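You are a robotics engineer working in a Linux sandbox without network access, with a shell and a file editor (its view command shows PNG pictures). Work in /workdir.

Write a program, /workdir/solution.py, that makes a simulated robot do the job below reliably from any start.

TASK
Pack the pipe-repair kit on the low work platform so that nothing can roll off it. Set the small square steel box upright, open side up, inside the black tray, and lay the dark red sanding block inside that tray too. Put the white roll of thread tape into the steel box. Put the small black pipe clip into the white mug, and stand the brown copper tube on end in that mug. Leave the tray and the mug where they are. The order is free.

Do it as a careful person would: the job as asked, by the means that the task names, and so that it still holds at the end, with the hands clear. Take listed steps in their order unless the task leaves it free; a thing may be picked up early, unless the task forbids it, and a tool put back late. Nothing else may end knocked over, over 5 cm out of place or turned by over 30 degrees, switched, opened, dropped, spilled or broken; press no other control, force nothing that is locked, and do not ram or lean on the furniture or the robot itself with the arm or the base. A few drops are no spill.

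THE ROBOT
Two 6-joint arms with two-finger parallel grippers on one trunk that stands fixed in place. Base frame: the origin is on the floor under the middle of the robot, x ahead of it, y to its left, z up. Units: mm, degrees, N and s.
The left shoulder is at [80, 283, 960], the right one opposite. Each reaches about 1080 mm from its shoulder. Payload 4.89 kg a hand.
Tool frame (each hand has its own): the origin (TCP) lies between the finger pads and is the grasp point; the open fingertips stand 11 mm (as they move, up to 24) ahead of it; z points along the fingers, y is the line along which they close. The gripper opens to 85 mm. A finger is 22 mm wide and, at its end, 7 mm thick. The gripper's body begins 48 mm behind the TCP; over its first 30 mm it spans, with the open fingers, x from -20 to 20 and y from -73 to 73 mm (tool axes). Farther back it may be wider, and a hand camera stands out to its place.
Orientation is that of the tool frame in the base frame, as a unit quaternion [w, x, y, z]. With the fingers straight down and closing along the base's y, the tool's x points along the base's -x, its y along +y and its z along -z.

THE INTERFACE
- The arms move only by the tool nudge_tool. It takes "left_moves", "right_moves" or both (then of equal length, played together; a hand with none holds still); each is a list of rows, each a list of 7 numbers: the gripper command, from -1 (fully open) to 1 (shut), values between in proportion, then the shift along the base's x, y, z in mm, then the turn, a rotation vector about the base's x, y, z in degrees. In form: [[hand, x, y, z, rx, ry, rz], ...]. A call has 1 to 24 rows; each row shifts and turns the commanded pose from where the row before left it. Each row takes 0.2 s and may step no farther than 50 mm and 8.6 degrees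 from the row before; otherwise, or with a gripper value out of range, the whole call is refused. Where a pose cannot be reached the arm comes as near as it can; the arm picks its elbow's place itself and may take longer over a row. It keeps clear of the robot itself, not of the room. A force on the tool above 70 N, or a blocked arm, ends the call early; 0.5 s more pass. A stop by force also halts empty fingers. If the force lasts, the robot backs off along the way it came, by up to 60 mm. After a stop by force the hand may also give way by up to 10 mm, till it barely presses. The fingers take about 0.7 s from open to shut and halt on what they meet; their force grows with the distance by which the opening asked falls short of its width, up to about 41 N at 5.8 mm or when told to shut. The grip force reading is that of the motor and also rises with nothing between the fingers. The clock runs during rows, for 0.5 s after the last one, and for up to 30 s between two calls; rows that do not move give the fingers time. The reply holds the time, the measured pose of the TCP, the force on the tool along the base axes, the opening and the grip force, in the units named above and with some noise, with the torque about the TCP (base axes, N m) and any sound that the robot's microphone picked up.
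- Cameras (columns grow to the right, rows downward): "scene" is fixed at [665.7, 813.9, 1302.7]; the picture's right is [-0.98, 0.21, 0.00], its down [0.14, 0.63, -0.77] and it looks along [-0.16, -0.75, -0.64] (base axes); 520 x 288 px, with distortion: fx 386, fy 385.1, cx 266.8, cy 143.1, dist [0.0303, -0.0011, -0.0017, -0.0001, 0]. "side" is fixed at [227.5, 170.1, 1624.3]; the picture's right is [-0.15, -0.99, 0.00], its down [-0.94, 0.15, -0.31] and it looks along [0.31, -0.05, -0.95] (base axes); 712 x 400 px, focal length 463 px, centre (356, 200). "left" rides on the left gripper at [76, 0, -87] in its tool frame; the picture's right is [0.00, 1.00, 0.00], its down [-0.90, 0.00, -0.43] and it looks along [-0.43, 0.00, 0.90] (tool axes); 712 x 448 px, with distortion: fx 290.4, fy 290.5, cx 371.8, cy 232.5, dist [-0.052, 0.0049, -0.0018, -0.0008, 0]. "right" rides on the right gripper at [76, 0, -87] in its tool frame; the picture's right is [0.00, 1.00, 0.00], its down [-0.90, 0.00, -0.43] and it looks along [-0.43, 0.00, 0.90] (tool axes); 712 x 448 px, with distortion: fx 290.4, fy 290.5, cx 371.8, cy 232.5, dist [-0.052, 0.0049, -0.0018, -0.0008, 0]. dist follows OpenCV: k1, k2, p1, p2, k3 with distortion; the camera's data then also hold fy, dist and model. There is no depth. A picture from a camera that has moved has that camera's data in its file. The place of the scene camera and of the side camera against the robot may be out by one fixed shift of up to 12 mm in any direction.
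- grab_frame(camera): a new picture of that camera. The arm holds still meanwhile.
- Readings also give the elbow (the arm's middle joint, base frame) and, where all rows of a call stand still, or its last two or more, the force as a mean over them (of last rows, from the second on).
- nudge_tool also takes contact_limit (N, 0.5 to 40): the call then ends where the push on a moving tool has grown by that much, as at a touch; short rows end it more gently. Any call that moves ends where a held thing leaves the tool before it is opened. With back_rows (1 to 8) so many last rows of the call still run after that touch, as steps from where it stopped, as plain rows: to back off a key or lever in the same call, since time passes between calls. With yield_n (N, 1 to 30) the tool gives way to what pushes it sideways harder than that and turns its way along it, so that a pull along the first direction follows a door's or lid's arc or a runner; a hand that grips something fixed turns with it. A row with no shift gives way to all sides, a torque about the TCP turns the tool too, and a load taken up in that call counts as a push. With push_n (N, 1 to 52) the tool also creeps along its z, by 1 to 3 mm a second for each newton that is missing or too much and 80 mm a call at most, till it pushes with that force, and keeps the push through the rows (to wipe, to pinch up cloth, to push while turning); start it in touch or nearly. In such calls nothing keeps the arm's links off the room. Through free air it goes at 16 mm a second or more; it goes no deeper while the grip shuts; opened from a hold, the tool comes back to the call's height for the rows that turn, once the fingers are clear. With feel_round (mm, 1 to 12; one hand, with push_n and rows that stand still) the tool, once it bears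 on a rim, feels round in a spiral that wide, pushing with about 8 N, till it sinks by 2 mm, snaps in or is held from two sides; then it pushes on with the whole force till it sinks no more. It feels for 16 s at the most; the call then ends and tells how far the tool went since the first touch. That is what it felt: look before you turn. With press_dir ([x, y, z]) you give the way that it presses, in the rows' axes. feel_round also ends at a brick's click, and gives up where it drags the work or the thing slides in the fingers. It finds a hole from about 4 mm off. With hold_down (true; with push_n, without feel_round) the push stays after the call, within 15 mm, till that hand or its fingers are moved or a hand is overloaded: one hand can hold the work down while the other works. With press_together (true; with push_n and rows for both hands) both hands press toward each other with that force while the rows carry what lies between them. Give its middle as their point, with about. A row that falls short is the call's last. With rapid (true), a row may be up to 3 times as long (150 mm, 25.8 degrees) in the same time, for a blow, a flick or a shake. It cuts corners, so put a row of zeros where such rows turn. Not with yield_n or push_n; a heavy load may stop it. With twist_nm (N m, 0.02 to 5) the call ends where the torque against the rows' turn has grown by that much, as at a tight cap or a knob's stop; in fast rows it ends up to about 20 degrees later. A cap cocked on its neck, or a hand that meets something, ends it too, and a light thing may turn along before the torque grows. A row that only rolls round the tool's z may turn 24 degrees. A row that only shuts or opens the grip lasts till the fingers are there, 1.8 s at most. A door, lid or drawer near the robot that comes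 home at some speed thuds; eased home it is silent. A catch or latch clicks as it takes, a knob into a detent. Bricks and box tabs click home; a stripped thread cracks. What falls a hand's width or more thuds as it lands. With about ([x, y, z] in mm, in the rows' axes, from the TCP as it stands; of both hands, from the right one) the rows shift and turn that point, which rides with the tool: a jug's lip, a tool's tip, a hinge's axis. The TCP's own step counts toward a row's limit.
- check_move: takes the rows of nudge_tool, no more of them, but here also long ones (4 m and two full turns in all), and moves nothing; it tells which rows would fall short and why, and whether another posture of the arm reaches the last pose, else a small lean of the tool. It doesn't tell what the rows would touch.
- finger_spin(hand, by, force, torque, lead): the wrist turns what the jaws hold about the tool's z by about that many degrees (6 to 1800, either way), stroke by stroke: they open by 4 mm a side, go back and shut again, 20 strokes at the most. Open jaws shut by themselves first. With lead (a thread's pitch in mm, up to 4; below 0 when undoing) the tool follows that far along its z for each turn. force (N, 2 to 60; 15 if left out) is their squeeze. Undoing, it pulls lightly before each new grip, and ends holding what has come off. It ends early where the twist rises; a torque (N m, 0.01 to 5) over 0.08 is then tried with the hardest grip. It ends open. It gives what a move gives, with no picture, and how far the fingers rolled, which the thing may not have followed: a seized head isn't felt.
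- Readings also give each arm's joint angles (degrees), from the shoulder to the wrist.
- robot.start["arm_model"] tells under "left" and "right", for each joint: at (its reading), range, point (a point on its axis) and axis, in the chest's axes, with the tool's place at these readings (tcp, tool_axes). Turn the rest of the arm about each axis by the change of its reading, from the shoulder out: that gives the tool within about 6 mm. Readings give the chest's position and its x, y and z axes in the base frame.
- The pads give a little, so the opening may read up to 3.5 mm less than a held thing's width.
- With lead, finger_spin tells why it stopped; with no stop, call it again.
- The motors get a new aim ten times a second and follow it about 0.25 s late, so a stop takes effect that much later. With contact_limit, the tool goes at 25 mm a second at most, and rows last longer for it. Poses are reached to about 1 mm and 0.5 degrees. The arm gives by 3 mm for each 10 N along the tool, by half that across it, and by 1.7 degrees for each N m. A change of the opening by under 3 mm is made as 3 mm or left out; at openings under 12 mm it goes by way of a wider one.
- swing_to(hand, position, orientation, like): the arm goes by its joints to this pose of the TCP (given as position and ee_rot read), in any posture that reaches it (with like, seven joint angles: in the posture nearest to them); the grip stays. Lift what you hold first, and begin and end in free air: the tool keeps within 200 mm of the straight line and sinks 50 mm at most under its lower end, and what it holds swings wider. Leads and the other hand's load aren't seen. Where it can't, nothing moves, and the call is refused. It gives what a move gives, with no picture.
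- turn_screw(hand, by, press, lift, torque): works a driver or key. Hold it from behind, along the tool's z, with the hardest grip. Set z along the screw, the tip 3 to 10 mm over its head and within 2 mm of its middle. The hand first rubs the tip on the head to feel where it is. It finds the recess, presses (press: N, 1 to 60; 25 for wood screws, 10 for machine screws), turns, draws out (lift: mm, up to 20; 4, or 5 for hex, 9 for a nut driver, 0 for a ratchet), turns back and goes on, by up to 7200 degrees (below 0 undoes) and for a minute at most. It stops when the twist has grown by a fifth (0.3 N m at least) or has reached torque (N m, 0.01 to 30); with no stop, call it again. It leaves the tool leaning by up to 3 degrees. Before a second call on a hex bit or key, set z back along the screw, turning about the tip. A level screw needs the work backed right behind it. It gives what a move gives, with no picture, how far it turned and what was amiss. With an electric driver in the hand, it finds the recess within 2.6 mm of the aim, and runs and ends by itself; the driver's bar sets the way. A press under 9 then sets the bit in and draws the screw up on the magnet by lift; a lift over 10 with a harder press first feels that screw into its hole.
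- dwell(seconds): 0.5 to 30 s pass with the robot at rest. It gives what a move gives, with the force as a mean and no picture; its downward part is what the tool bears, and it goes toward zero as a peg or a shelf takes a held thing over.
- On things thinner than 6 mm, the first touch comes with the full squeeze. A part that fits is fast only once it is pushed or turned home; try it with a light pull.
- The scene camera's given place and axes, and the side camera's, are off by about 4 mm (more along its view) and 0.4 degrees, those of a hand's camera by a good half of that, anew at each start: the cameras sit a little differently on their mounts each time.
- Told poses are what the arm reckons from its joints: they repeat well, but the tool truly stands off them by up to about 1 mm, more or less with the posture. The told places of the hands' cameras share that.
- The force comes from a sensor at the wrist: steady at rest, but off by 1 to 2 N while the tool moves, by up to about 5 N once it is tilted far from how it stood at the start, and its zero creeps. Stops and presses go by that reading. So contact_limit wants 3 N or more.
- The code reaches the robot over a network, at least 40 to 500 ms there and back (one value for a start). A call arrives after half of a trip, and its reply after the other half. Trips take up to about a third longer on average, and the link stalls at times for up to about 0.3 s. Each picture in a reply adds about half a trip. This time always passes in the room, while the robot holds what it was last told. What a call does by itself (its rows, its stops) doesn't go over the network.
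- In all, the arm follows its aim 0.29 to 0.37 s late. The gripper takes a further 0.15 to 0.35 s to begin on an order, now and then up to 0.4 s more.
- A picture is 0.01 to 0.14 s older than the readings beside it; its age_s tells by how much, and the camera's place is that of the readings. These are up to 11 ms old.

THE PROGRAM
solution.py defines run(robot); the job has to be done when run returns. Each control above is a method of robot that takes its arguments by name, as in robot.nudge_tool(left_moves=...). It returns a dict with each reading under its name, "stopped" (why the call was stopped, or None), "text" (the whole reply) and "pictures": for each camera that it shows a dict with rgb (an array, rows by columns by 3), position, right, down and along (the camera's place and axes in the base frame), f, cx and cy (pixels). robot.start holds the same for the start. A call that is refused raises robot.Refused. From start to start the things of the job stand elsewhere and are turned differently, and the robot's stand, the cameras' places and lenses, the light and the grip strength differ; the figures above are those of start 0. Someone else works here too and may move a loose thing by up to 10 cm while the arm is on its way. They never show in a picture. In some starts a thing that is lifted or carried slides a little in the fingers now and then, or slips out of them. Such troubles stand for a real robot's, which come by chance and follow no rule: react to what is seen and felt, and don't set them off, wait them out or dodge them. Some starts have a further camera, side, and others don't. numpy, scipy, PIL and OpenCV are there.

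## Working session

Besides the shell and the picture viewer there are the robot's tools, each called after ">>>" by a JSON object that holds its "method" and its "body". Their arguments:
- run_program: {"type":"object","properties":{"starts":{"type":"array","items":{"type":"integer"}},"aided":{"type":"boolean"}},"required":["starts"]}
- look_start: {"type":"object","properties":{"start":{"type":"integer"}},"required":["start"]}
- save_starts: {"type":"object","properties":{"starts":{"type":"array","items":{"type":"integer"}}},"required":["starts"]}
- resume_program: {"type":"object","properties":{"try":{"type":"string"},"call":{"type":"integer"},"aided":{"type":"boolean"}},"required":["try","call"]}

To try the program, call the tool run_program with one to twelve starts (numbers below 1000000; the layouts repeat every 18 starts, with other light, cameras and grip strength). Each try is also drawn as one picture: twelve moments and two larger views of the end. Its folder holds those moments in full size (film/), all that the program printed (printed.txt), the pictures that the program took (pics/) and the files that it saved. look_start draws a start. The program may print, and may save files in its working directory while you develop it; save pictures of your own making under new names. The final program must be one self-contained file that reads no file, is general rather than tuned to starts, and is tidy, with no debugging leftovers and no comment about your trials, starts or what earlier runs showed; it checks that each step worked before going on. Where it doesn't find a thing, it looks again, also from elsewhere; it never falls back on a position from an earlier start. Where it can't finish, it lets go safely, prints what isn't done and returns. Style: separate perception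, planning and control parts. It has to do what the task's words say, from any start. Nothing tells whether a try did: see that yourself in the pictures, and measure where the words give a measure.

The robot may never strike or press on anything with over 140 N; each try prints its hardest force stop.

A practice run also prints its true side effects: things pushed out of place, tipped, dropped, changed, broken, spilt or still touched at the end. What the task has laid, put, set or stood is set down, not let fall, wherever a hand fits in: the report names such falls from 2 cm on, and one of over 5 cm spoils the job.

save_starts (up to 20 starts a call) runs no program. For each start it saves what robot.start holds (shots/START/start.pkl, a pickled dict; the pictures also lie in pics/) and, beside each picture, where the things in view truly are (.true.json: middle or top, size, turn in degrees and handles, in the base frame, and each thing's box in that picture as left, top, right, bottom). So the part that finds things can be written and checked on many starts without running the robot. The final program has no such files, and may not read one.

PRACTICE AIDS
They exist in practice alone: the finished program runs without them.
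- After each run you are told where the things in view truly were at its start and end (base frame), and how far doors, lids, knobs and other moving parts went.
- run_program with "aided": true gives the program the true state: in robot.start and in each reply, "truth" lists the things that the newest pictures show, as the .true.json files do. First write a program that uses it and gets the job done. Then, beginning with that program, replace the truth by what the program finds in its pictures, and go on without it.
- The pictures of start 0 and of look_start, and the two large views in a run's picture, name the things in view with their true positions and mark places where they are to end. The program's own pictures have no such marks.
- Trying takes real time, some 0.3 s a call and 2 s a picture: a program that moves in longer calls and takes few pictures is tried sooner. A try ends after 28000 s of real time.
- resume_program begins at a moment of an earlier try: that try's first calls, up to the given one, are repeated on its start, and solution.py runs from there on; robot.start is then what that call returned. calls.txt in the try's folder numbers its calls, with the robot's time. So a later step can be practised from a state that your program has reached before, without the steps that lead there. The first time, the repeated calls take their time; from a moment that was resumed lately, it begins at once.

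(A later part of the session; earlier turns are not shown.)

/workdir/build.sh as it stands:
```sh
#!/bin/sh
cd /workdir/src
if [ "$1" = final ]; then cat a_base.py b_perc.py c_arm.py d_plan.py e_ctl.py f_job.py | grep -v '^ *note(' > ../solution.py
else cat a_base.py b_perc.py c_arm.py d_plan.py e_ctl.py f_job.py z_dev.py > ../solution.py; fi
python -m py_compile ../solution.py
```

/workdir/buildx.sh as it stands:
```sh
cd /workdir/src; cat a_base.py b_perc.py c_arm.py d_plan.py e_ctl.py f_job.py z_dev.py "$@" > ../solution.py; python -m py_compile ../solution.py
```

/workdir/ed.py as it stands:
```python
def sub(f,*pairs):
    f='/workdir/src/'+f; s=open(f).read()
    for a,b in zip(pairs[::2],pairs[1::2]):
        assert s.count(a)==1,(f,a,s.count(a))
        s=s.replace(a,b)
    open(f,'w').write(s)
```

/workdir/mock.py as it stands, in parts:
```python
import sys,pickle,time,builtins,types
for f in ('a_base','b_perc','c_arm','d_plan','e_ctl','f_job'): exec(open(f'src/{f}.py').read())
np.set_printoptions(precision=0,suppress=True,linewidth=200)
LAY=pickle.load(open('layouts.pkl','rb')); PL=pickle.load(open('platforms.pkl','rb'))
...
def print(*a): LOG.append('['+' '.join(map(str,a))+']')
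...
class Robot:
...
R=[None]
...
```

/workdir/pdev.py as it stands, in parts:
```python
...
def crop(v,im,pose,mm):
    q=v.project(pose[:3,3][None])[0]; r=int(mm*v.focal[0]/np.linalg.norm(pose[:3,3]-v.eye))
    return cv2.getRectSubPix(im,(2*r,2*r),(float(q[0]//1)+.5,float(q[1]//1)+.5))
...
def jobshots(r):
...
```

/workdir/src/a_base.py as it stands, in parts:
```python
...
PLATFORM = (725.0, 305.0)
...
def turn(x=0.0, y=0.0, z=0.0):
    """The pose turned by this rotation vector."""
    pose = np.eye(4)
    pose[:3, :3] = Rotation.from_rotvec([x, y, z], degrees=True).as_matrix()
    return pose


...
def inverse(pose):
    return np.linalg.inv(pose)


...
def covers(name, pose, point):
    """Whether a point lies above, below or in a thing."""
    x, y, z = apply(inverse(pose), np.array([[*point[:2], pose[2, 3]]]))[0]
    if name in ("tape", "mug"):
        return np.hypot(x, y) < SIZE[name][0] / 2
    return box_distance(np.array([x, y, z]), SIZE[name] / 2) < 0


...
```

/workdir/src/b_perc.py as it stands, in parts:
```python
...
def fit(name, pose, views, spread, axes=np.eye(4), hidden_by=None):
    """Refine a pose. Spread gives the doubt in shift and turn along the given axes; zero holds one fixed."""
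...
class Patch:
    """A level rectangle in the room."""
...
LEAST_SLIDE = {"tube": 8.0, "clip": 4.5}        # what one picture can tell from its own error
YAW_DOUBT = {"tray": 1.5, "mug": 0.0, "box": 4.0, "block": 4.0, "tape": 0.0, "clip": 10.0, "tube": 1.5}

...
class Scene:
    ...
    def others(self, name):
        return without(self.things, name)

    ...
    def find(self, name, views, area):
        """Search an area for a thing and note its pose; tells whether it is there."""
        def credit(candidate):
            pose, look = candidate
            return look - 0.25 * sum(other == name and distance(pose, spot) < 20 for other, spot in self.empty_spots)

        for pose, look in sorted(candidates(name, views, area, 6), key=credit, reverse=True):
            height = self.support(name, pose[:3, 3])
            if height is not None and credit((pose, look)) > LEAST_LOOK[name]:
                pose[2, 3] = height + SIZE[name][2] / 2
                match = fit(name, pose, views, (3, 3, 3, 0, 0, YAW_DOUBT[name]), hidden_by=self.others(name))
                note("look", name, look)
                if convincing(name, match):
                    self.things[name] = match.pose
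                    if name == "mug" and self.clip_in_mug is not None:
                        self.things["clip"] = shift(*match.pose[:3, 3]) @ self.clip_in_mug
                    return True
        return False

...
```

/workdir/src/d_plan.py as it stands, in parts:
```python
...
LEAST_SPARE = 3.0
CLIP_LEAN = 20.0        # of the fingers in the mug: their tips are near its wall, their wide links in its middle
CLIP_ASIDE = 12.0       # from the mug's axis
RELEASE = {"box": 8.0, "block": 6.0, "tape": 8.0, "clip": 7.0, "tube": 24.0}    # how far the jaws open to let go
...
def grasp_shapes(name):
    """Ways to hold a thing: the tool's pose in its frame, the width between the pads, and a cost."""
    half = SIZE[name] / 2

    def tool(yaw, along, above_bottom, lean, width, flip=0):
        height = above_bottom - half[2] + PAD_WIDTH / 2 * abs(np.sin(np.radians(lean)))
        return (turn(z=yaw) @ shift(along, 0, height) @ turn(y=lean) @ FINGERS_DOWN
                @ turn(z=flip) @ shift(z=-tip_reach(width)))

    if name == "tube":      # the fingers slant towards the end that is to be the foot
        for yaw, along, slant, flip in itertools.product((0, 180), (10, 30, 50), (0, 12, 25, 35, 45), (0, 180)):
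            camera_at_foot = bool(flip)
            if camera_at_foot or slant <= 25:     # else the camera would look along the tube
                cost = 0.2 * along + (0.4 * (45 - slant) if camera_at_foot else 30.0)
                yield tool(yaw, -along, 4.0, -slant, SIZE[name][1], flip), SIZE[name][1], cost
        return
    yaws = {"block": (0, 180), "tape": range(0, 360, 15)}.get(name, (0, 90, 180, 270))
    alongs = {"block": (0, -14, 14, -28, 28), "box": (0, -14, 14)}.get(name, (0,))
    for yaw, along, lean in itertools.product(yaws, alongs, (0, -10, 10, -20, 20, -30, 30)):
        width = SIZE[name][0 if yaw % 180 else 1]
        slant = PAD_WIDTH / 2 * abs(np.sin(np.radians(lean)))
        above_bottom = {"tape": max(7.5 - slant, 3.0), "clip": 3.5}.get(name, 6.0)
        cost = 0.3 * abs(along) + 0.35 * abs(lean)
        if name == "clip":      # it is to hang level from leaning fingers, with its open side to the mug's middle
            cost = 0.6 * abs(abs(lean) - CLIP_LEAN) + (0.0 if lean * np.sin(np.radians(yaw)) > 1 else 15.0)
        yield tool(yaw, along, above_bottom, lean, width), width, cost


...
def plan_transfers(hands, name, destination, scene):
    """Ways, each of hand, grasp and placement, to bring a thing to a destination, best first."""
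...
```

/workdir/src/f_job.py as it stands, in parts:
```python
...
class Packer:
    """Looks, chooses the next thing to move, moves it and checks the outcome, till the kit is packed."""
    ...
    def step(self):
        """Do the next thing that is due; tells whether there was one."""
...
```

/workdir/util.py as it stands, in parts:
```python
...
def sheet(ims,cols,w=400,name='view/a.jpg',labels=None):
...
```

```bash
cd /workdir && python - <<'E'
from ed import sub
sub('b_perc.py','''                match = fit(name, pose, views, (3, 3, 3, 0, 0, YAW_DOUBT[name]), hidden_by=self.others(name))
''','''                match = max((fit(name, pose @ turn(z=yaw), views, (3, 3, 3, 0, 0, YAW_DOUBT[name]), hidden_by=self.others(name))
                             for yaw in LOOKS_ALIKE.get(name, [0])), key=lambda match: match.score)
''','''YAW_DOUBT = {''','''LOOKS_ALIKE = {"clip": (0, 90, 180, 270)}       # turns that only a close fit tells apart
YAW_DOUBT = {''')
E
cat > t34.py <<'E'
exec(open('mock.py').read().split("if __name__")[0])
np.set_printoptions(precision=1)
for k in (4,13,9,0):
    W,_,st=LAY[k]; pp=PL[k].copy(); pp[2,3]=569; R[0]=Robot(dict(W),Patch(pp,*PLATFORM),st,np.random.default_rng(0)); R[0].victim=None; pk=Packer(R[0]); pk.step()
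    for CLIP_ASIDE in (12,10.5,9.5,8):
        p=plan_transfers(pk.hands,'clip','mug',pk.scene)[0]; c=p.placement.tool@inverse(p.grasp.in_thing)
        builtins.print(k,CLIP_ASIDE,round(p.cost),'height',round(c[2,3]-575,1),'r',np.linalg.norm((c-W['mug'])[:2,3]).round(1),end=' | ')
    builtins.print()
E
python t34.py
```

```text
4 12 29 height 64.0 r 12.0 | 4 10.5 38 height 70.0 r 10.5 | 4 9.5 43 height 73.0 r 9.5 | 4 8 43 height 73.0 r 8.0 | 
13 12 29 height 64.0 r 12.0 | 13 10.5 38 height 70.0 r 10.5 | 13 9.5 43 height 73.0 r 9.5 | 13 8 43 height 73.0 r 8.0 | 
9 12 30 height 64.0 r 12.0 | 9 10.5 39 height 70.0 r 10.5 | 9 9.5 43 height 73.0 r 9.5 | 9 8 43 height 73.0 r 8.0 | 
0 12 39 height 64.0 r 12.0 | 0 10.5 44 height 64.0 r 10.5 | 0 9.5 44 height 64.0 r 9.5 | 0 8 49 height 67.0 r 8.0 | 
```

```bash
cd /workdir && cat > t34.py <<'E'
src=open('mock.py').read().split("if __name__")[0].replace("exec(open(f'src/{f}.py').read())","exec(open(f'src/{f}.py').read().replace('(0, -10, 10, -20, 20, -30, 30)','(0,-10,10,-CLIP_LEAN,CLIP_LEAN,-30,30)').replace('range(14, 50, 3)','range(14,50,1)'))")
exec(src)
np.set_printoptions(precision=1)
W,_,st=LAY[4]; pp=PL[4].copy(); pp[2,3]=569; R[0]=Robot(dict(W),Patch(pp,*PLATFORM),st,np.random.default_rng(0)); R[0].victim=None; pk=Packer(R[0]); pk.step()
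for CLIP_LEAN in (5,12,15,17,20,24):
    for CLIP_ASIDE in (12,10.5,9,7):
        p=plan_transfers(pk.hands[1:],'clip','mug',pk.scene)[0]; c=p.placement.tool@inverse(p.grasp.in_thing)
        builtins.print(CLIP_LEAN,CLIP_ASIDE,'h',round(c[2,3]-575,1),end=' | ',flush=True)
    builtins.print()
E
python t34.py
```

```text
5 12 h 70.0 | 5 10.5 h 70.0 | 5 9 h 70.0 | 5 7 h 69.0 | 
12 12 h 67.0 | 12 10.5 h 67.0 | 12 9 h 67.0 | 12 7 h 66.0 | 
15 12 h 66.0 | 15 10.5 h 66.0 | 15 9 h 65.0 | 15 7 h 70.0 | 
17 12 h 65.0 | 17 10.5 h 64.0 | 17 9 h 68.0 | 17 7 h 72.0 | 
20 12 h 64.0 | 20 10.5 h 68.0 | 20 9 h 72.0 | 20 7 h 73.0 | 
24 12 h 70.0 | 24 10.5 h 73.0 | 24 9 h 74.0 | 24 7 h 74.0 | 
```

```bash
cd /workdir && python - <<'E'
from ed import sub
sub('d_plan.py','CLIP_LEAN = 20.0 ','CLIP_LEAN = 15.0 ','CLIP_ASIDE = 12.0       # from the mug\'s axis','CLIP_ASIDE = 9.5        # from the mug\'s axis: it then lands without striking the wall',
'''    for yaw, along, lean in itertools.product(yaws, alongs, (0, -10, 10, -20, 20, -30, 30)):
''','''    leans = np.linspace(-30, 30, 9 if name == "clip" else 7)
    for yaw, along, lean in itertools.product(yaws, alongs, leans):
''','range(14, 50, 3)','range(14, 50, 2)')
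E
./build.sh; export OMP_NUM_THREADS=1; python mock.py 0 20 2 > m0.txt & python mock.py 1 20 2 > m1.txt; wait; cat m0.txt m1.txt | grep -o "clip>mug:[a-z0-9]*\|FAIL" | tr '\n' ' '
```

```text
clip>mug:r30 clip>mug:r32 clip>mug:l31 clip>mug:l30 clip>mug:r33 clip>mug:r53 clip>mug:r62 clip>mug:r39 clip>mug:r32 clip>mug:r33 clip>mug:l29 clip>mug:r32 clip>mug:r31 clip>mug:r31 clip>mug:r36 clip>mug:r32 clip>mug:r29 clip>mug:r31 clip>mug:r33 clip>mug:l28 
```

>>> {"method": "run_program", "body": {"starts": [139,148,133,126,143,136,140,141]}}

```text
start 139: the program ran to its end; ended at 339 s after 205 calls; force stops 0; side effects: none; picture: runs/028_start139/film.png
truly, at the start (base frame, mm): steel back box middle [651.0, -25.0, 581.0], turned 134.0 degrees; tray top [607.0, 143.0, 573.0], turned -45.0 degrees; abrasive block middle [794.0, 52.0, 581.0], turned 118.0 degrees; thread tape roll middle [694.0, -142.0, 577.0], turned -45.0 degrees; steel back box top [651.0, -25.0, 572.0], turned 134.0 degrees; 20 mm black clip middle [906.0, -98.0, 575.0], turned 115.0 degrees; site mug top [585.0, 384.0, 575.0], turned -110.0 degrees; tarnished copper pipe middle [856.0, -167.0, 582.0], turned 147.0 degrees; patterned mug middle [579.0, 366.0, 621.0], turned -110.0 degrees; paperwork tray middle [607.0, 143.0, 586.0], turned -45.0 degrees
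truly, at the end (base frame, mm): steel back box middle [639.0, 104.0, 587.0], turned 135.0 degrees; tray top [606.0, 141.0, 574.0], turned -45.0 degrees; abrasive block middle [577.0, 170.0, 587.0], turned 45.0 degrees; thread tape roll middle [637.0, 101.0, 586.0], turned -34.0 degrees; steel back box top [639.0, 104.0, 577.0], turned 135.0 degrees; 20 mm black clip middle [587.0, 391.0, 581.0], turned 155.0 degrees; tarnished copper pipe middle [577.0, 367.0, 695.0], turned 29.0 degrees; patterned mug middle [576.0, 363.0, 622.0], turned -109.0 degrees

#5 box tray l 2: h -2; 
#14 tape box l 3: 
#24 block tray l 9: h 0; 
#33 clip mug r 40: cim 0.23 [1.5 6. ] on edge; cim 0.62 [0. 9.] ; 
#44 tube mug r 16: cim 0.26 [ 3. 15.] on edge; h 11; sank to 0; #58 The kit is packed.

start 148: the program ran to its end; ended at 319 s after 200 calls; force stops 0; side effects: none; picture: runs/028_start148/film.png
truly, at the start (base frame, mm): steel back box middle [536.0, -47.0, 581.0], turned 136.0 degrees; tray top [619.0, 104.0, 573.0], turned 133.0 degrees; abrasive block middle [798.0, -70.0, 581.0], turned 57.0 degrees; thread tape roll middle [712.0, -13.0, 577.0], turned -64.0 degrees; steel back box top [536.0, -47.0, 572.0], turned 136.0 degrees; 20 mm black clip middle [819.0, -200.0, 575.0], turned -151.0 degrees; site mug top [484.0, 205.0, 575.0], turned 127.0 degrees; tarnished copper pipe middle [900.0, -199.0, 582.0], turned -44.0 degrees; patterned mug middle [473.0, 220.0, 622.0], turned 127.0 degrees; paperwork tray middle [619.0, 104.0, 586.0], turned 133.0 degrees
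truly, at the end (base frame, mm): steel back box middle [652.0, 66.0, 586.0], turned 133.0 degrees; tray top [618.0, 103.0, 573.0], turned 133.0 degrees; abrasive block middle [598.0, 137.0, 586.0], turned 43.0 degrees; thread tape roll middle [656.0, 61.0, 585.0], turned -61.0 degrees; steel back box top [652.0, 66.0, 576.0], turned 133.0 degrees; 20 mm black clip middle [476.0, 209.0, 581.0], turned -111.0 degrees; site mug top [488.0, 204.0, 575.0], turned 128.0 degrees; tarnished copper pipe middle [502.0, 197.0, 695.0], turned -149.0 degrees

#5 box tray l 2: h -1; 
#14 tape box l 1: 
#24 clip mug r 31: cim 0.37 [-7.5  3. ] ; 
#33 block tray r 23: h 1; 
#42 tube mug r 13: cim 0.41 [-6.  3.] ; h 9; sank to -2; #56 The kit is packed.

start 133: the program ran to its end; ended at 304 s after 199 calls; force stops 0; side effects: none; picture: runs/028_start133/film.png
truly, at the start (base frame, mm): steel back box middle [794.0, -81.0, 581.0], turned 130.0 degrees; tray top [636.0, 123.0, 573.0], turned -133.0 degrees; abrasive block middle [757.0, 54.0, 581.0], turned -159.0 degrees; thread tape roll middle [871.0, -141.0, 577.0], turned -125.0 degrees; steel back box top [794.0, -81.0, 572.0], turned 130.0 degrees; 20 mm black clip middle [669.0, -137.0, 575.0], turned -163.0 degrees; site mug top [523.0, 277.0, 575.0], turned 153.0 degrees; tarnished copper pipe middle [800.0, -184.0, 582.0], turned -45.0 degrees; patterned mug middle [507.0, 286.0, 622.0], turned 153.0 degrees; paperwork tray middle [636.0, 123.0, 586.0], turned -133.0 degrees
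truly, at the end (base frame, mm): steel back box middle [601.0, 85.0, 586.0], turned 137.0 degrees; tray top [636.0, 123.0, 573.0], turned -133.0 degrees; abrasive block middle [661.0, 151.0, 586.0], turned 137.0 degrees; thread tape roll middle [598.0, 79.0, 585.0], turned -97.0 degrees; steel back box top [601.0, 85.0, 576.0], turned 137.0 degrees; 20 mm black clip middle [516.0, 286.0, 581.0], turned -137.0 degrees; site mug top [524.0, 277.0, 575.0], turned 153.0 degrees; tarnished copper pipe middle [536.0, 266.0, 695.0], turned -149.0 degrees

#5 box tray r 4: slid [0.65, 0.83, 0.88, 0.82] 10; h 0; 
#14 tape box r 4: 
#24 clip mug l 30: cim 0.38 [-9.  6.] ; 
#33 block tray r 11: h -2; 
#42 tube mug r 13: cim 0.51 [-7.5  6. ] ; h 14; sank to 3; #56 The kit is packed.

start 126: the program ran to its end; ended at 347 s after 198 calls; force stops 0; side effects: none; picture: runs/028_start126/film.png
truly, at the start (base frame, mm): steel back box middle [616.0, -11.0, 581.0], turned 120.0 degrees; tray top [600.0, 209.0, 573.0], turned 55.0 degrees; abrasive block middle [715.0, 54.0, 581.0], turned -45.0 degrees; thread tape roll middle [536.0, 44.0, 577.0], turned -65.0 degrees; steel back box top [616.0, -11.0, 572.0], turned 120.0 degrees; 20 mm black clip middle [794.0, 10.0, 575.0], turned 106.0 degrees; site mug top [484.0, 327.0, 575.0], turned 176.0 degrees; tarnished copper pipe middle [844.0, -139.0, 582.0], turned -98.0 degrees; patterned mug middle [466.0, 329.0, 622.0], turned 176.0 degrees; paperwork tray middle [600.0, 209.0, 586.0], turned 55.0 degrees
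truly, at the end (base frame, mm): steel back box middle [571.0, 166.0, 586.0], turned 145.0 degrees; tray top [599.0, 207.0, 573.0], turned 55.0 degrees; abrasive block middle [621.0, 239.0, 586.0], turned -35.0 degrees; thread tape roll middle [570.0, 166.0, 586.0], turned -67.0 degrees; steel back box top [571.0, 166.0, 577.0], turned 145.0 degrees; 20 mm black clip middle [493.0, 335.0, 582.0], turned 129.0 degrees; site mug top [484.0, 327.0, 576.0], turned 176.0 degrees; tarnished copper pipe middle [473.0, 318.0, 696.0], turned 28.0 degrees

#5 box tray r 3: h -1; 
#14 tape box r 2: 
#24 block tray r 8: h -4; 
#33 clip mug r 29: cim 0.45 [7.5 7.5] ; 
#42 tube mug r 14: cim 0.47 [7.5 7.5] ; h 10; sank to -1; #56 The kit is packed.

start 143: the program ran to its end; ended at 412 s after 201 calls; force stops 0; side effects: none; picture: runs/028_start143/film.png
truly, at the start (base frame, mm): steel back box middle [630.0, -53.0, 581.0], turned -45.0 degrees; tray top [607.0, 143.0, 573.0], turned -45.0 degrees; abrasive block middle [726.0, 16.0, 581.0], turned -153.0 degrees; thread tape roll middle [733.0, -94.0, 577.0], turned -35.0 degrees; steel back box top [630.0, -53.0, 572.0], turned -45.0 degrees; 20 mm black clip middle [812.0, -240.0, 575.0], turned -149.0 degrees; site mug top [442.0, 309.0, 575.0], turned -41.0 degrees; tarnished copper pipe middle [898.0, -88.0, 582.0], turned 141.0 degrees; patterned mug middle [456.0, 297.0, 622.0], turned -41.0 degrees; paperwork tray middle [607.0, 143.0, 586.0], turned -45.0 degrees
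truly, at the end (base frame, mm): steel back box middle [642.0, 108.0, 586.0], turned -45.0 degrees; tray top [607.0, 143.0, 573.0], turned -45.0 degrees; abrasive block middle [585.0, 165.0, 586.0], turned -135.0 degrees; thread tape roll middle [639.0, 116.0, 585.0], turned -22.0 degrees; steel back box top [642.0, 108.0, 576.0], turned -45.0 degrees; 20 mm black clip middle [431.0, 313.0, 581.0], turned -109.0 degrees; site mug top [443.0, 309.0, 575.0], turned -41.0 degrees; tarnished copper pipe middle [458.0, 304.0, 695.0], turned 27.0 degrees

#5 block tray r 4: h -1; 
#14 box tray l 3: h -1; 
#23 tape box l 3: 
#33 clip mug r 33: cim 0.38 [-9.  3.] ; 
#42 tube mug r 14: cim 0.4 [-7.5  3. ] ; h 13; sank to 1; #56 The kit is packed.

start 136: the program ran to its end; ended at 381 s after 198 calls; force stops 0; side effects: none; picture: runs/028_start136/film.png
truly, at the start (base frame, mm): steel back box middle [634.0, -77.0, 581.0], turned 37.0 degrees; tray top [673.0, 203.0, 573.0], turned 29.0 degrees; abrasive block middle [747.0, -10.0, 581.0], turned 147.0 degrees; thread tape roll middle [875.0, -126.0, 577.0], turned 35.0 degrees; steel back box top [634.0, -77.0, 572.0], turned 37.0 degrees; 20 mm black clip middle [830.0, -73.0, 575.0], turned -155.0 degrees; site mug top [530.0, 301.0, 575.0], turned 52.0 degrees; tarnished copper pipe middle [800.0, -184.0, 582.0], turned -45.0 degrees; patterned mug middle [541.0, 316.0, 621.0], turned 52.0 degrees; paperwork tray middle [673.0, 203.0, 586.0], turned 29.0 degrees
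truly, at the end (base frame, mm): steel back box middle [632.0, 168.0, 586.0], turned 29.0 degrees; tray top [672.0, 203.0, 573.0], turned 29.0 degrees; abrasive block middle [702.0, 219.0, 585.0], turned 119.0 degrees; thread tape roll middle [631.0, 169.0, 585.0], turned 65.0 degrees; steel back box top [632.0, 168.0, 576.0], turned 29.0 degrees; 20 mm black clip middle [521.0, 307.0, 581.0], turned -133.0 degrees; site mug top [530.0, 298.0, 575.0], turned 53.0 degrees; tarnished copper pipe middle [541.0, 287.0, 695.0], turned -150.0 degrees

#5 block tray l 5: h -3; 
#14 box tray r 7: h -2; 
#23 tape box r 4: 
#33 clip mug r 31: cim 0.38 [-4.5  4.5] ; 
#42 tube mug r 13: cim 0.41 [-3.   4.5] ; h 11; sank to -1; #56 The kit is packed.

start 140: the program ran to its end; ended at 410 s after 266 calls; force stops 0; side effects: none; picture: runs/028_start140/film.png
truly, at the start (base frame, mm): steel back box middle [552.0, -22.0, 581.0], turned -162.0 degrees; tray top [667.0, 95.0, 573.0], turned 48.0 degrees; abrasive block middle [700.0, -65.0, 581.0], turned -136.0 degrees; thread tape roll middle [901.0, -256.0, 577.0], turned 24.0 degrees; steel back box top [552.0, -22.0, 572.0], turned -162.0 degrees; 20 mm black clip middle [827.0, -231.0, 575.0], turned 89.0 degrees; site mug top [407.0, 207.0, 575.0], turned -43.0 degrees; tarnished copper pipe middle [795.0, -275.0, 582.0], turned -42.0 degrees; patterned mug middle [421.0, 194.0, 622.0], turned -43.0 degrees; paperwork tray middle [667.0, 95.0, 586.0], turned 48.0 degrees
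truly, at the end (base frame, mm): steel back box middle [633.0, 54.0, 587.0], turned -132.0 degrees; tray top [667.0, 93.0, 574.0], turned 47.0 degrees; abrasive block middle [690.0, 119.0, 586.0], turned -42.0 degrees; thread tape roll middle [633.0, 54.0, 586.0], turned 49.0 degrees; steel back box top [633.0, 54.0, 577.0], turned -132.0 degrees; 20 mm black clip middle [418.0, 213.0, 584.0], turned 129.0 degrees; site mug top [408.0, 206.0, 578.0], turned -42.0 degrees; tarnished copper pipe middle [399.0, 196.0, 698.0], turned -150.0 degrees

#5 box tray r 3: h -1; 
#14 tape box r 4: #20 Trouble: the tape slipped out of the fingers. 
#26 clip mug r 33: cim 0.39 [9. 6.] ; 
#35 block tray r 14: h -2; 
#44 tape box r 2: #50 Trouble: the tape slipped out of the fingers. 
#56 tape box r 2: 
#66 tube mug r 14: cim 0.61 [10.5  6. ] ; h 12; sank to 1; #80 The kit is packed.

start 141: the program ran to its end; ended at 339 s after 209 calls; force stops 0; side effects: none; picture: runs/028_start141/film.png
truly, at the start (base frame, mm): steel back box middle [525.0, -34.0, 581.0], turned 143.0 degrees; tray top [643.0, 203.0, 573.0], turned 138.0 degrees; abrasive block middle [730.0, 1.0, 581.0], turned -176.0 degrees; thread tape roll middle [659.0, -178.0, 577.0], turned -45.0 degrees; steel back box top [525.0, -34.0, 572.0], turned 143.0 degrees; 20 mm black clip middle [830.0, -120.0, 575.0], turned 15.0 degrees; site mug top [427.0, 253.0, 575.0], turned 60.0 degrees; tarnished copper pipe middle [821.0, -203.0, 582.0], turned -53.0 degrees; patterned mug middle [437.0, 269.0, 622.0], turned 60.0 degrees; paperwork tray middle [643.0, 203.0, 586.0], turned 138.0 degrees
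truly, at the end (base frame, mm): steel back box middle [677.0, 167.0, 585.0], turned 138.0 degrees; tray top [641.0, 201.0, 573.0], turned 138.0 degrees; abrasive block middle [609.0, 229.0, 586.0], turned -132.0 degrees; thread tape roll middle [678.0, 168.0, 585.0], turned -24.0 degrees; steel back box top [677.0, 167.0, 576.0], turned 138.0 degrees; 20 mm black clip middle [432.0, 246.0, 582.0], turned 46.0 degrees; site mug top [423.0, 255.0, 576.0], turned 57.0 degrees; tarnished copper pipe middle [415.0, 267.0, 696.0], turned -148.0 degrees

#5 box tray l 4: h 0; 
#19 tape box l 4: 
#29 block tray r 7: slid [0.42, 0.55, 0.53, 0.38] 6; h -2; 
#38 clip mug r 32: cim 0.4 [ 7.5 -6. ] ; 
#47 tube mug r 13: cim 0.4 [ 7.5 -6. ] ; h 11; sank to 0; #61 The kit is packed.
```

View /workdir/runs/028_start143/film.png

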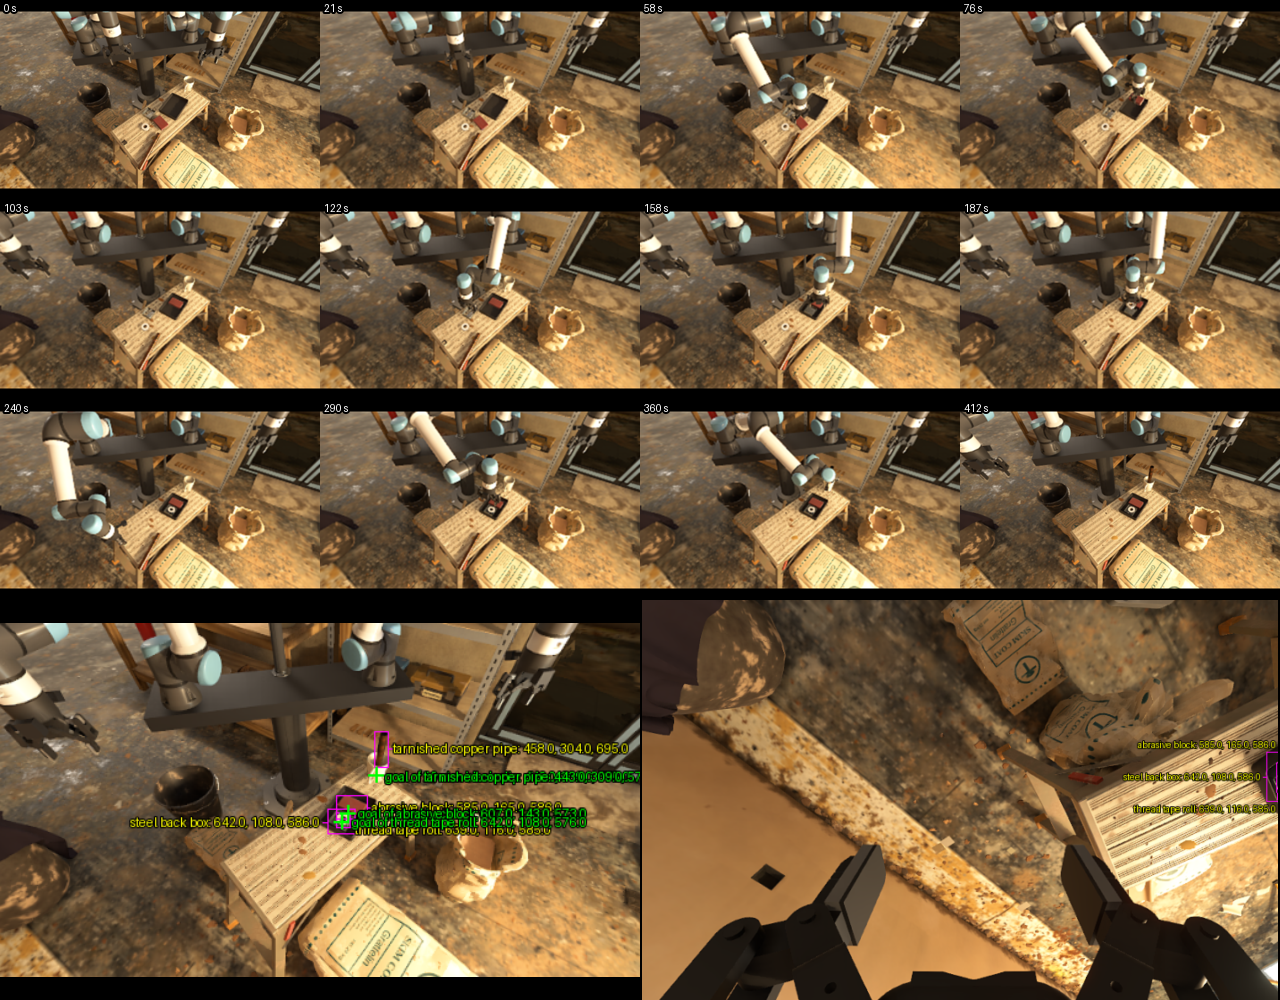

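```bash
cd /workdir && python - <<'E'
exec(open('/workdir/pdev.py').read())
ims=[];lab=[]
for n in (143,148,133,139,126,140):
    S,P,V=jobshots(f'runs/028_start{n}')
    s=[s for s in S if 'confirm' in s['tag'] and 'tape' in s['things'] and covers('box',s['things']['box'],s['things']['tape'][:3,3])][0]
    v=V(s); ims.append(crop(v,(255*(v.rgb/255.)**.7).astype(np.uint8),s['things']['box'],70)); lab.append(str(n))
sheet(ims,6,220,labels=lab)
E
```

```text
(no output)
```

View /workdir/view/a.jpg

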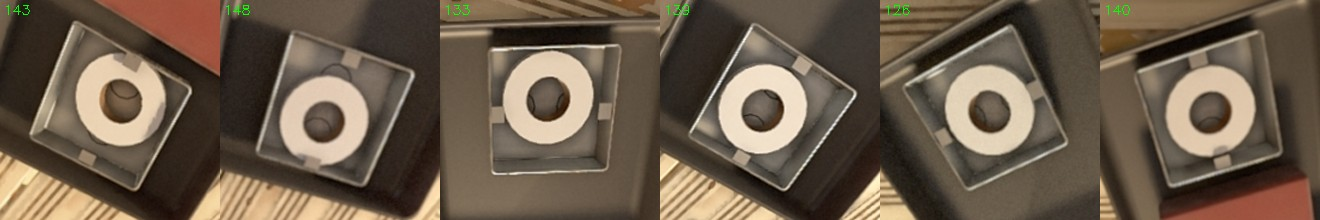

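```bash
cd /workdir && ./build.sh final && grep -n "note\|open(\|pickle\|truth\|TODO" solution.py; awk 'length>130{print FNR": "length}' solution.py; python - <<'E'
import re,ast
s=open('/workdir/solution.py').read(); t=ast.parse(s)
names=set()
for n in ast.walk(t):
    if isinstance(n,(ast.FunctionDef,ast.ClassDef)): names.add(n.name)
    if isinstance(n,ast.Name) and isinstance(n.ctx,ast.Store): names.add(n.id)
    if isinstance(n,ast.Attribute) and isinstance(n.ctx,ast.Store): names.add(n.attr)
print([n for n in names if len(re.findall(r'\b'+n+r'\b',s))<2])
for f in ast.walk(t):
    if isinstance(f,ast.FunctionDef):
        st={n.id for n in ast.walk(f) if isinstance(n,ast.Name) and isinstance(n.ctx,ast.Store)}|{a.arg for a in f.args.args}
        ld={n.id for n in ast.walk(f) if isinstance(n,ast.Name) and isinstance(n.ctx,ast.Load)}
        if st-ld-{'_','self'}: print(f.name,st-ld-{'_','self'})
E
grep -n -B3 -A1 "^# =====" solution.py | grep -v "^--" | awk 'NR<0'; python - <<'E'
import re
s=open('/workdir/solution.py').read()
for m in re.finditer(r'(\n+)# ={20,}\n# (.*)\n',s): print(len(m.group(1))-1,m.group(2))
print(repr(s[-60:]))
E
sed -n '/# ---- setting down ----/,/def confirm/p' solution.py
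```

```text
709:        """Search an area for a thing and note its pose; tells whether it is there."""
['__call__']
1 The kit and the gripper
2 Geometry
0 Perception: pictures
2 Perception: outlines of the things, and fitting them to pictures
2 Perception: the platform, and searching it for things
2 Perception: what is known of the scene
2 Planning: what the arms can reach and what is in their way
2 Planning: where to look from, how to take a thing and where to set it down
2 Control
2 The job
'   self.finish()\n\n\ndef run(robot):\n    Packer(robot).work()\n'
    # ---- setting down ----

    def aim(self, hand, destination):
        """The best placement of the held thing that the arm can come to and leave."""
        for placement in plan_placements(hand.arm, hand.load, hand.gap, destination, self.scene, hand.pose)[:20]:
            onward = placement.tool, shift(*placement.away) @ placement.tool
            is_near = hand.is_at(placement.hover, LIFT, 10.0)
            if hand.reaches(onward) if is_near else self.can_go(hand, placement.hover, *onward):
                return placement
        raise Trouble(f"the {hand.side} hand cannot bring the {hand.load.name} to the {destination}")

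    def line_up(self, hand, destination):
        """Hold the load over its place, aiming anew whenever it has slid or the container has shifted."""
        placement = self.aim(hand, destination)
        for attempt in range(4):
            self.travel(hand, placement.hover)
            view = self.look_at_load(hand)
            if destination != "platform" and not self.scene.track(destination, [view]) and attempt == 0:
                self.inspect(hand, destination, hand.pose)
            placement = self.aim(hand, destination)
            if hand.is_at(placement.hover, 15.0, 8.0):
                break
        else:
            raise Trouble(f"the {hand.load.name} cannot be held still over the {destination}")
        if destination != "box":
            hand.move([placement.hover], step=10.0)
            return placement
        hand.move([shift(z=15.0) @ placement.tool], step=10.0)
        self.scene.track(destination, [view, self.look_at_load(hand)], 1.0)
        placement = self.aim(hand, destination)
        hand.move([shift(z=13.0) @ placement.tool], step=10.0)
        return placement

    def lower(self, hand, destination):
        """Lower the held thing into its place, feeling for obstacles; gives the placement and the height left."""
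        name = hand.load.name
        for _ in range(3):
            placement = self.line_up(hand, destination)
            beyond, early = OVERRUN[name], EARLY_TOUCH[name]
            height = hand.feel_to(shift(z=-beyond) @ placement.tool, creep=max(early + beyond, 8.0)) - beyond
            if height < early:
                return placement, height
            hand.move([placement.hover], step=10.0)
        raise Trouble(f"the {name} does not go into its place")

    def put(self, hand, destination):
        placement, height = self.lower(hand, destination)
        if (hand.load.name, destination) == ("tube", "mug"):
            for tries_left in reversed(range(MOST_STROKES + 1)):
                if height < ON_FLOOR or (self.pass_clip(hand, height) if tries_left else self.stand_on_clip(hand)):
                    break
                hand.move([at_height(hand.pose, placement.hover[2, 3])], step=10.0)
                placement, height = self.lower(hand, destination)
        self.let_go(hand, placement.away)

    def pass_clip(self, hand, height):
        """With the tube's foot on the clip at this height, push the clip aside with the slanted foot and take the tube
        down along the wall opposite; tells whether it came to the floor."""
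        mug = self.scene.things["mug"]
        clip = self.scene.things.get("clip", mug)
        push, side = plan_room_in_mug(mug, clip)
        on_floor, above = shift(z=-height) @ hand.pose, height + 7.0
        foot = tube_foot(on_floor @ hand.load.in_tool)

        def moved(aside, up, lean=0.0):
            return shift(*foot + aside * side + up * UP) @ turn(*lean * np.cross(UP, side)) @ shift(*-foot) @ on_floor

        if np.linalg.norm(push) > 1:
            lean = TUBE_LEAN if hand.reaches([moved(9.0, above, TUBE_LEAN), moved(-9.0, 0.0, TUBE_LEAN)]) else 0.0
            hand.move([moved(0.0, above), moved(9.0, above, lean)], step=8.0)
            hand.feel_to(moved(9.0, height - 6.0, lean), creep=13.0)
            pressing = shift(z=-0.5) @ hand.pose
            hand.move([pressing, shift(*push + 5.0 * unit(push)) @ pressing], step=2.5)
        hand.move([at_height(hand.pose, on_floor[2, 3] + above), moved(11.0, above)], step=8.0)
        hand.feel_to(moved(bore_radius(above) - SIZE["tube"][1] / 2 + 3.0, above))
        hand.feel_to(shift(*-0.06 * above * side - (above + 10.0) * UP) @ hand.pose, creep=above + 10.0, force=5.0)
        left = hand.pose[2, 3] - on_floor[2, 3]
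        return left < max(ON_FLOOR, height - 2 * half_height("clip", clip) + 5.0)

    def stand_on_clip(self, hand):
        """Where the tube does not get past the clip, it stands squarely on it."""
        mug = self.scene.things["mug"]
        clip = self.scene.things.get("clip", mug)
        aside = ((clip - mug)[:3, 3] + plan_room_in_mug(mug, clip)[0] / 2) * [1, 1, 0]
        lifted = shift(z=7.0) @ hand.pose
        hand.move([lifted, shift(*aside) @ lifted], step=5.0)
        hand.feel_to(shift(z=-45.0) @ hand.pose, creep=45.0)
        return True

    def put_back(self, hand):
        """Set the held thing down where it was taken; if there is no way there, on whatever is under the hand."""
        above = shift(z=LIFT) @ hand.taken_at
        if self.can_go(hand, above):
            self.travel(hand, above)
        hand.feel_to(shift(z=self.scene.platform.z - hand.pose[2, 3]) @ hand.pose)
        self.let_go(hand, UP * LIFT)

    def let_go(self, hand, away):
        (name, in_tool), hand.load = hand.load, None
        self.scene.things[name] = hand.pose @ in_tool
        hand.set_gap(min(hand.gap + RELEASE[name], FULL_GAP))
        hand.move([shift(*away) @ hand.pose], step=10.0)
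        hand.set_gap(FULL_GAP)

    def confirm(self, hand, name, destination):
```

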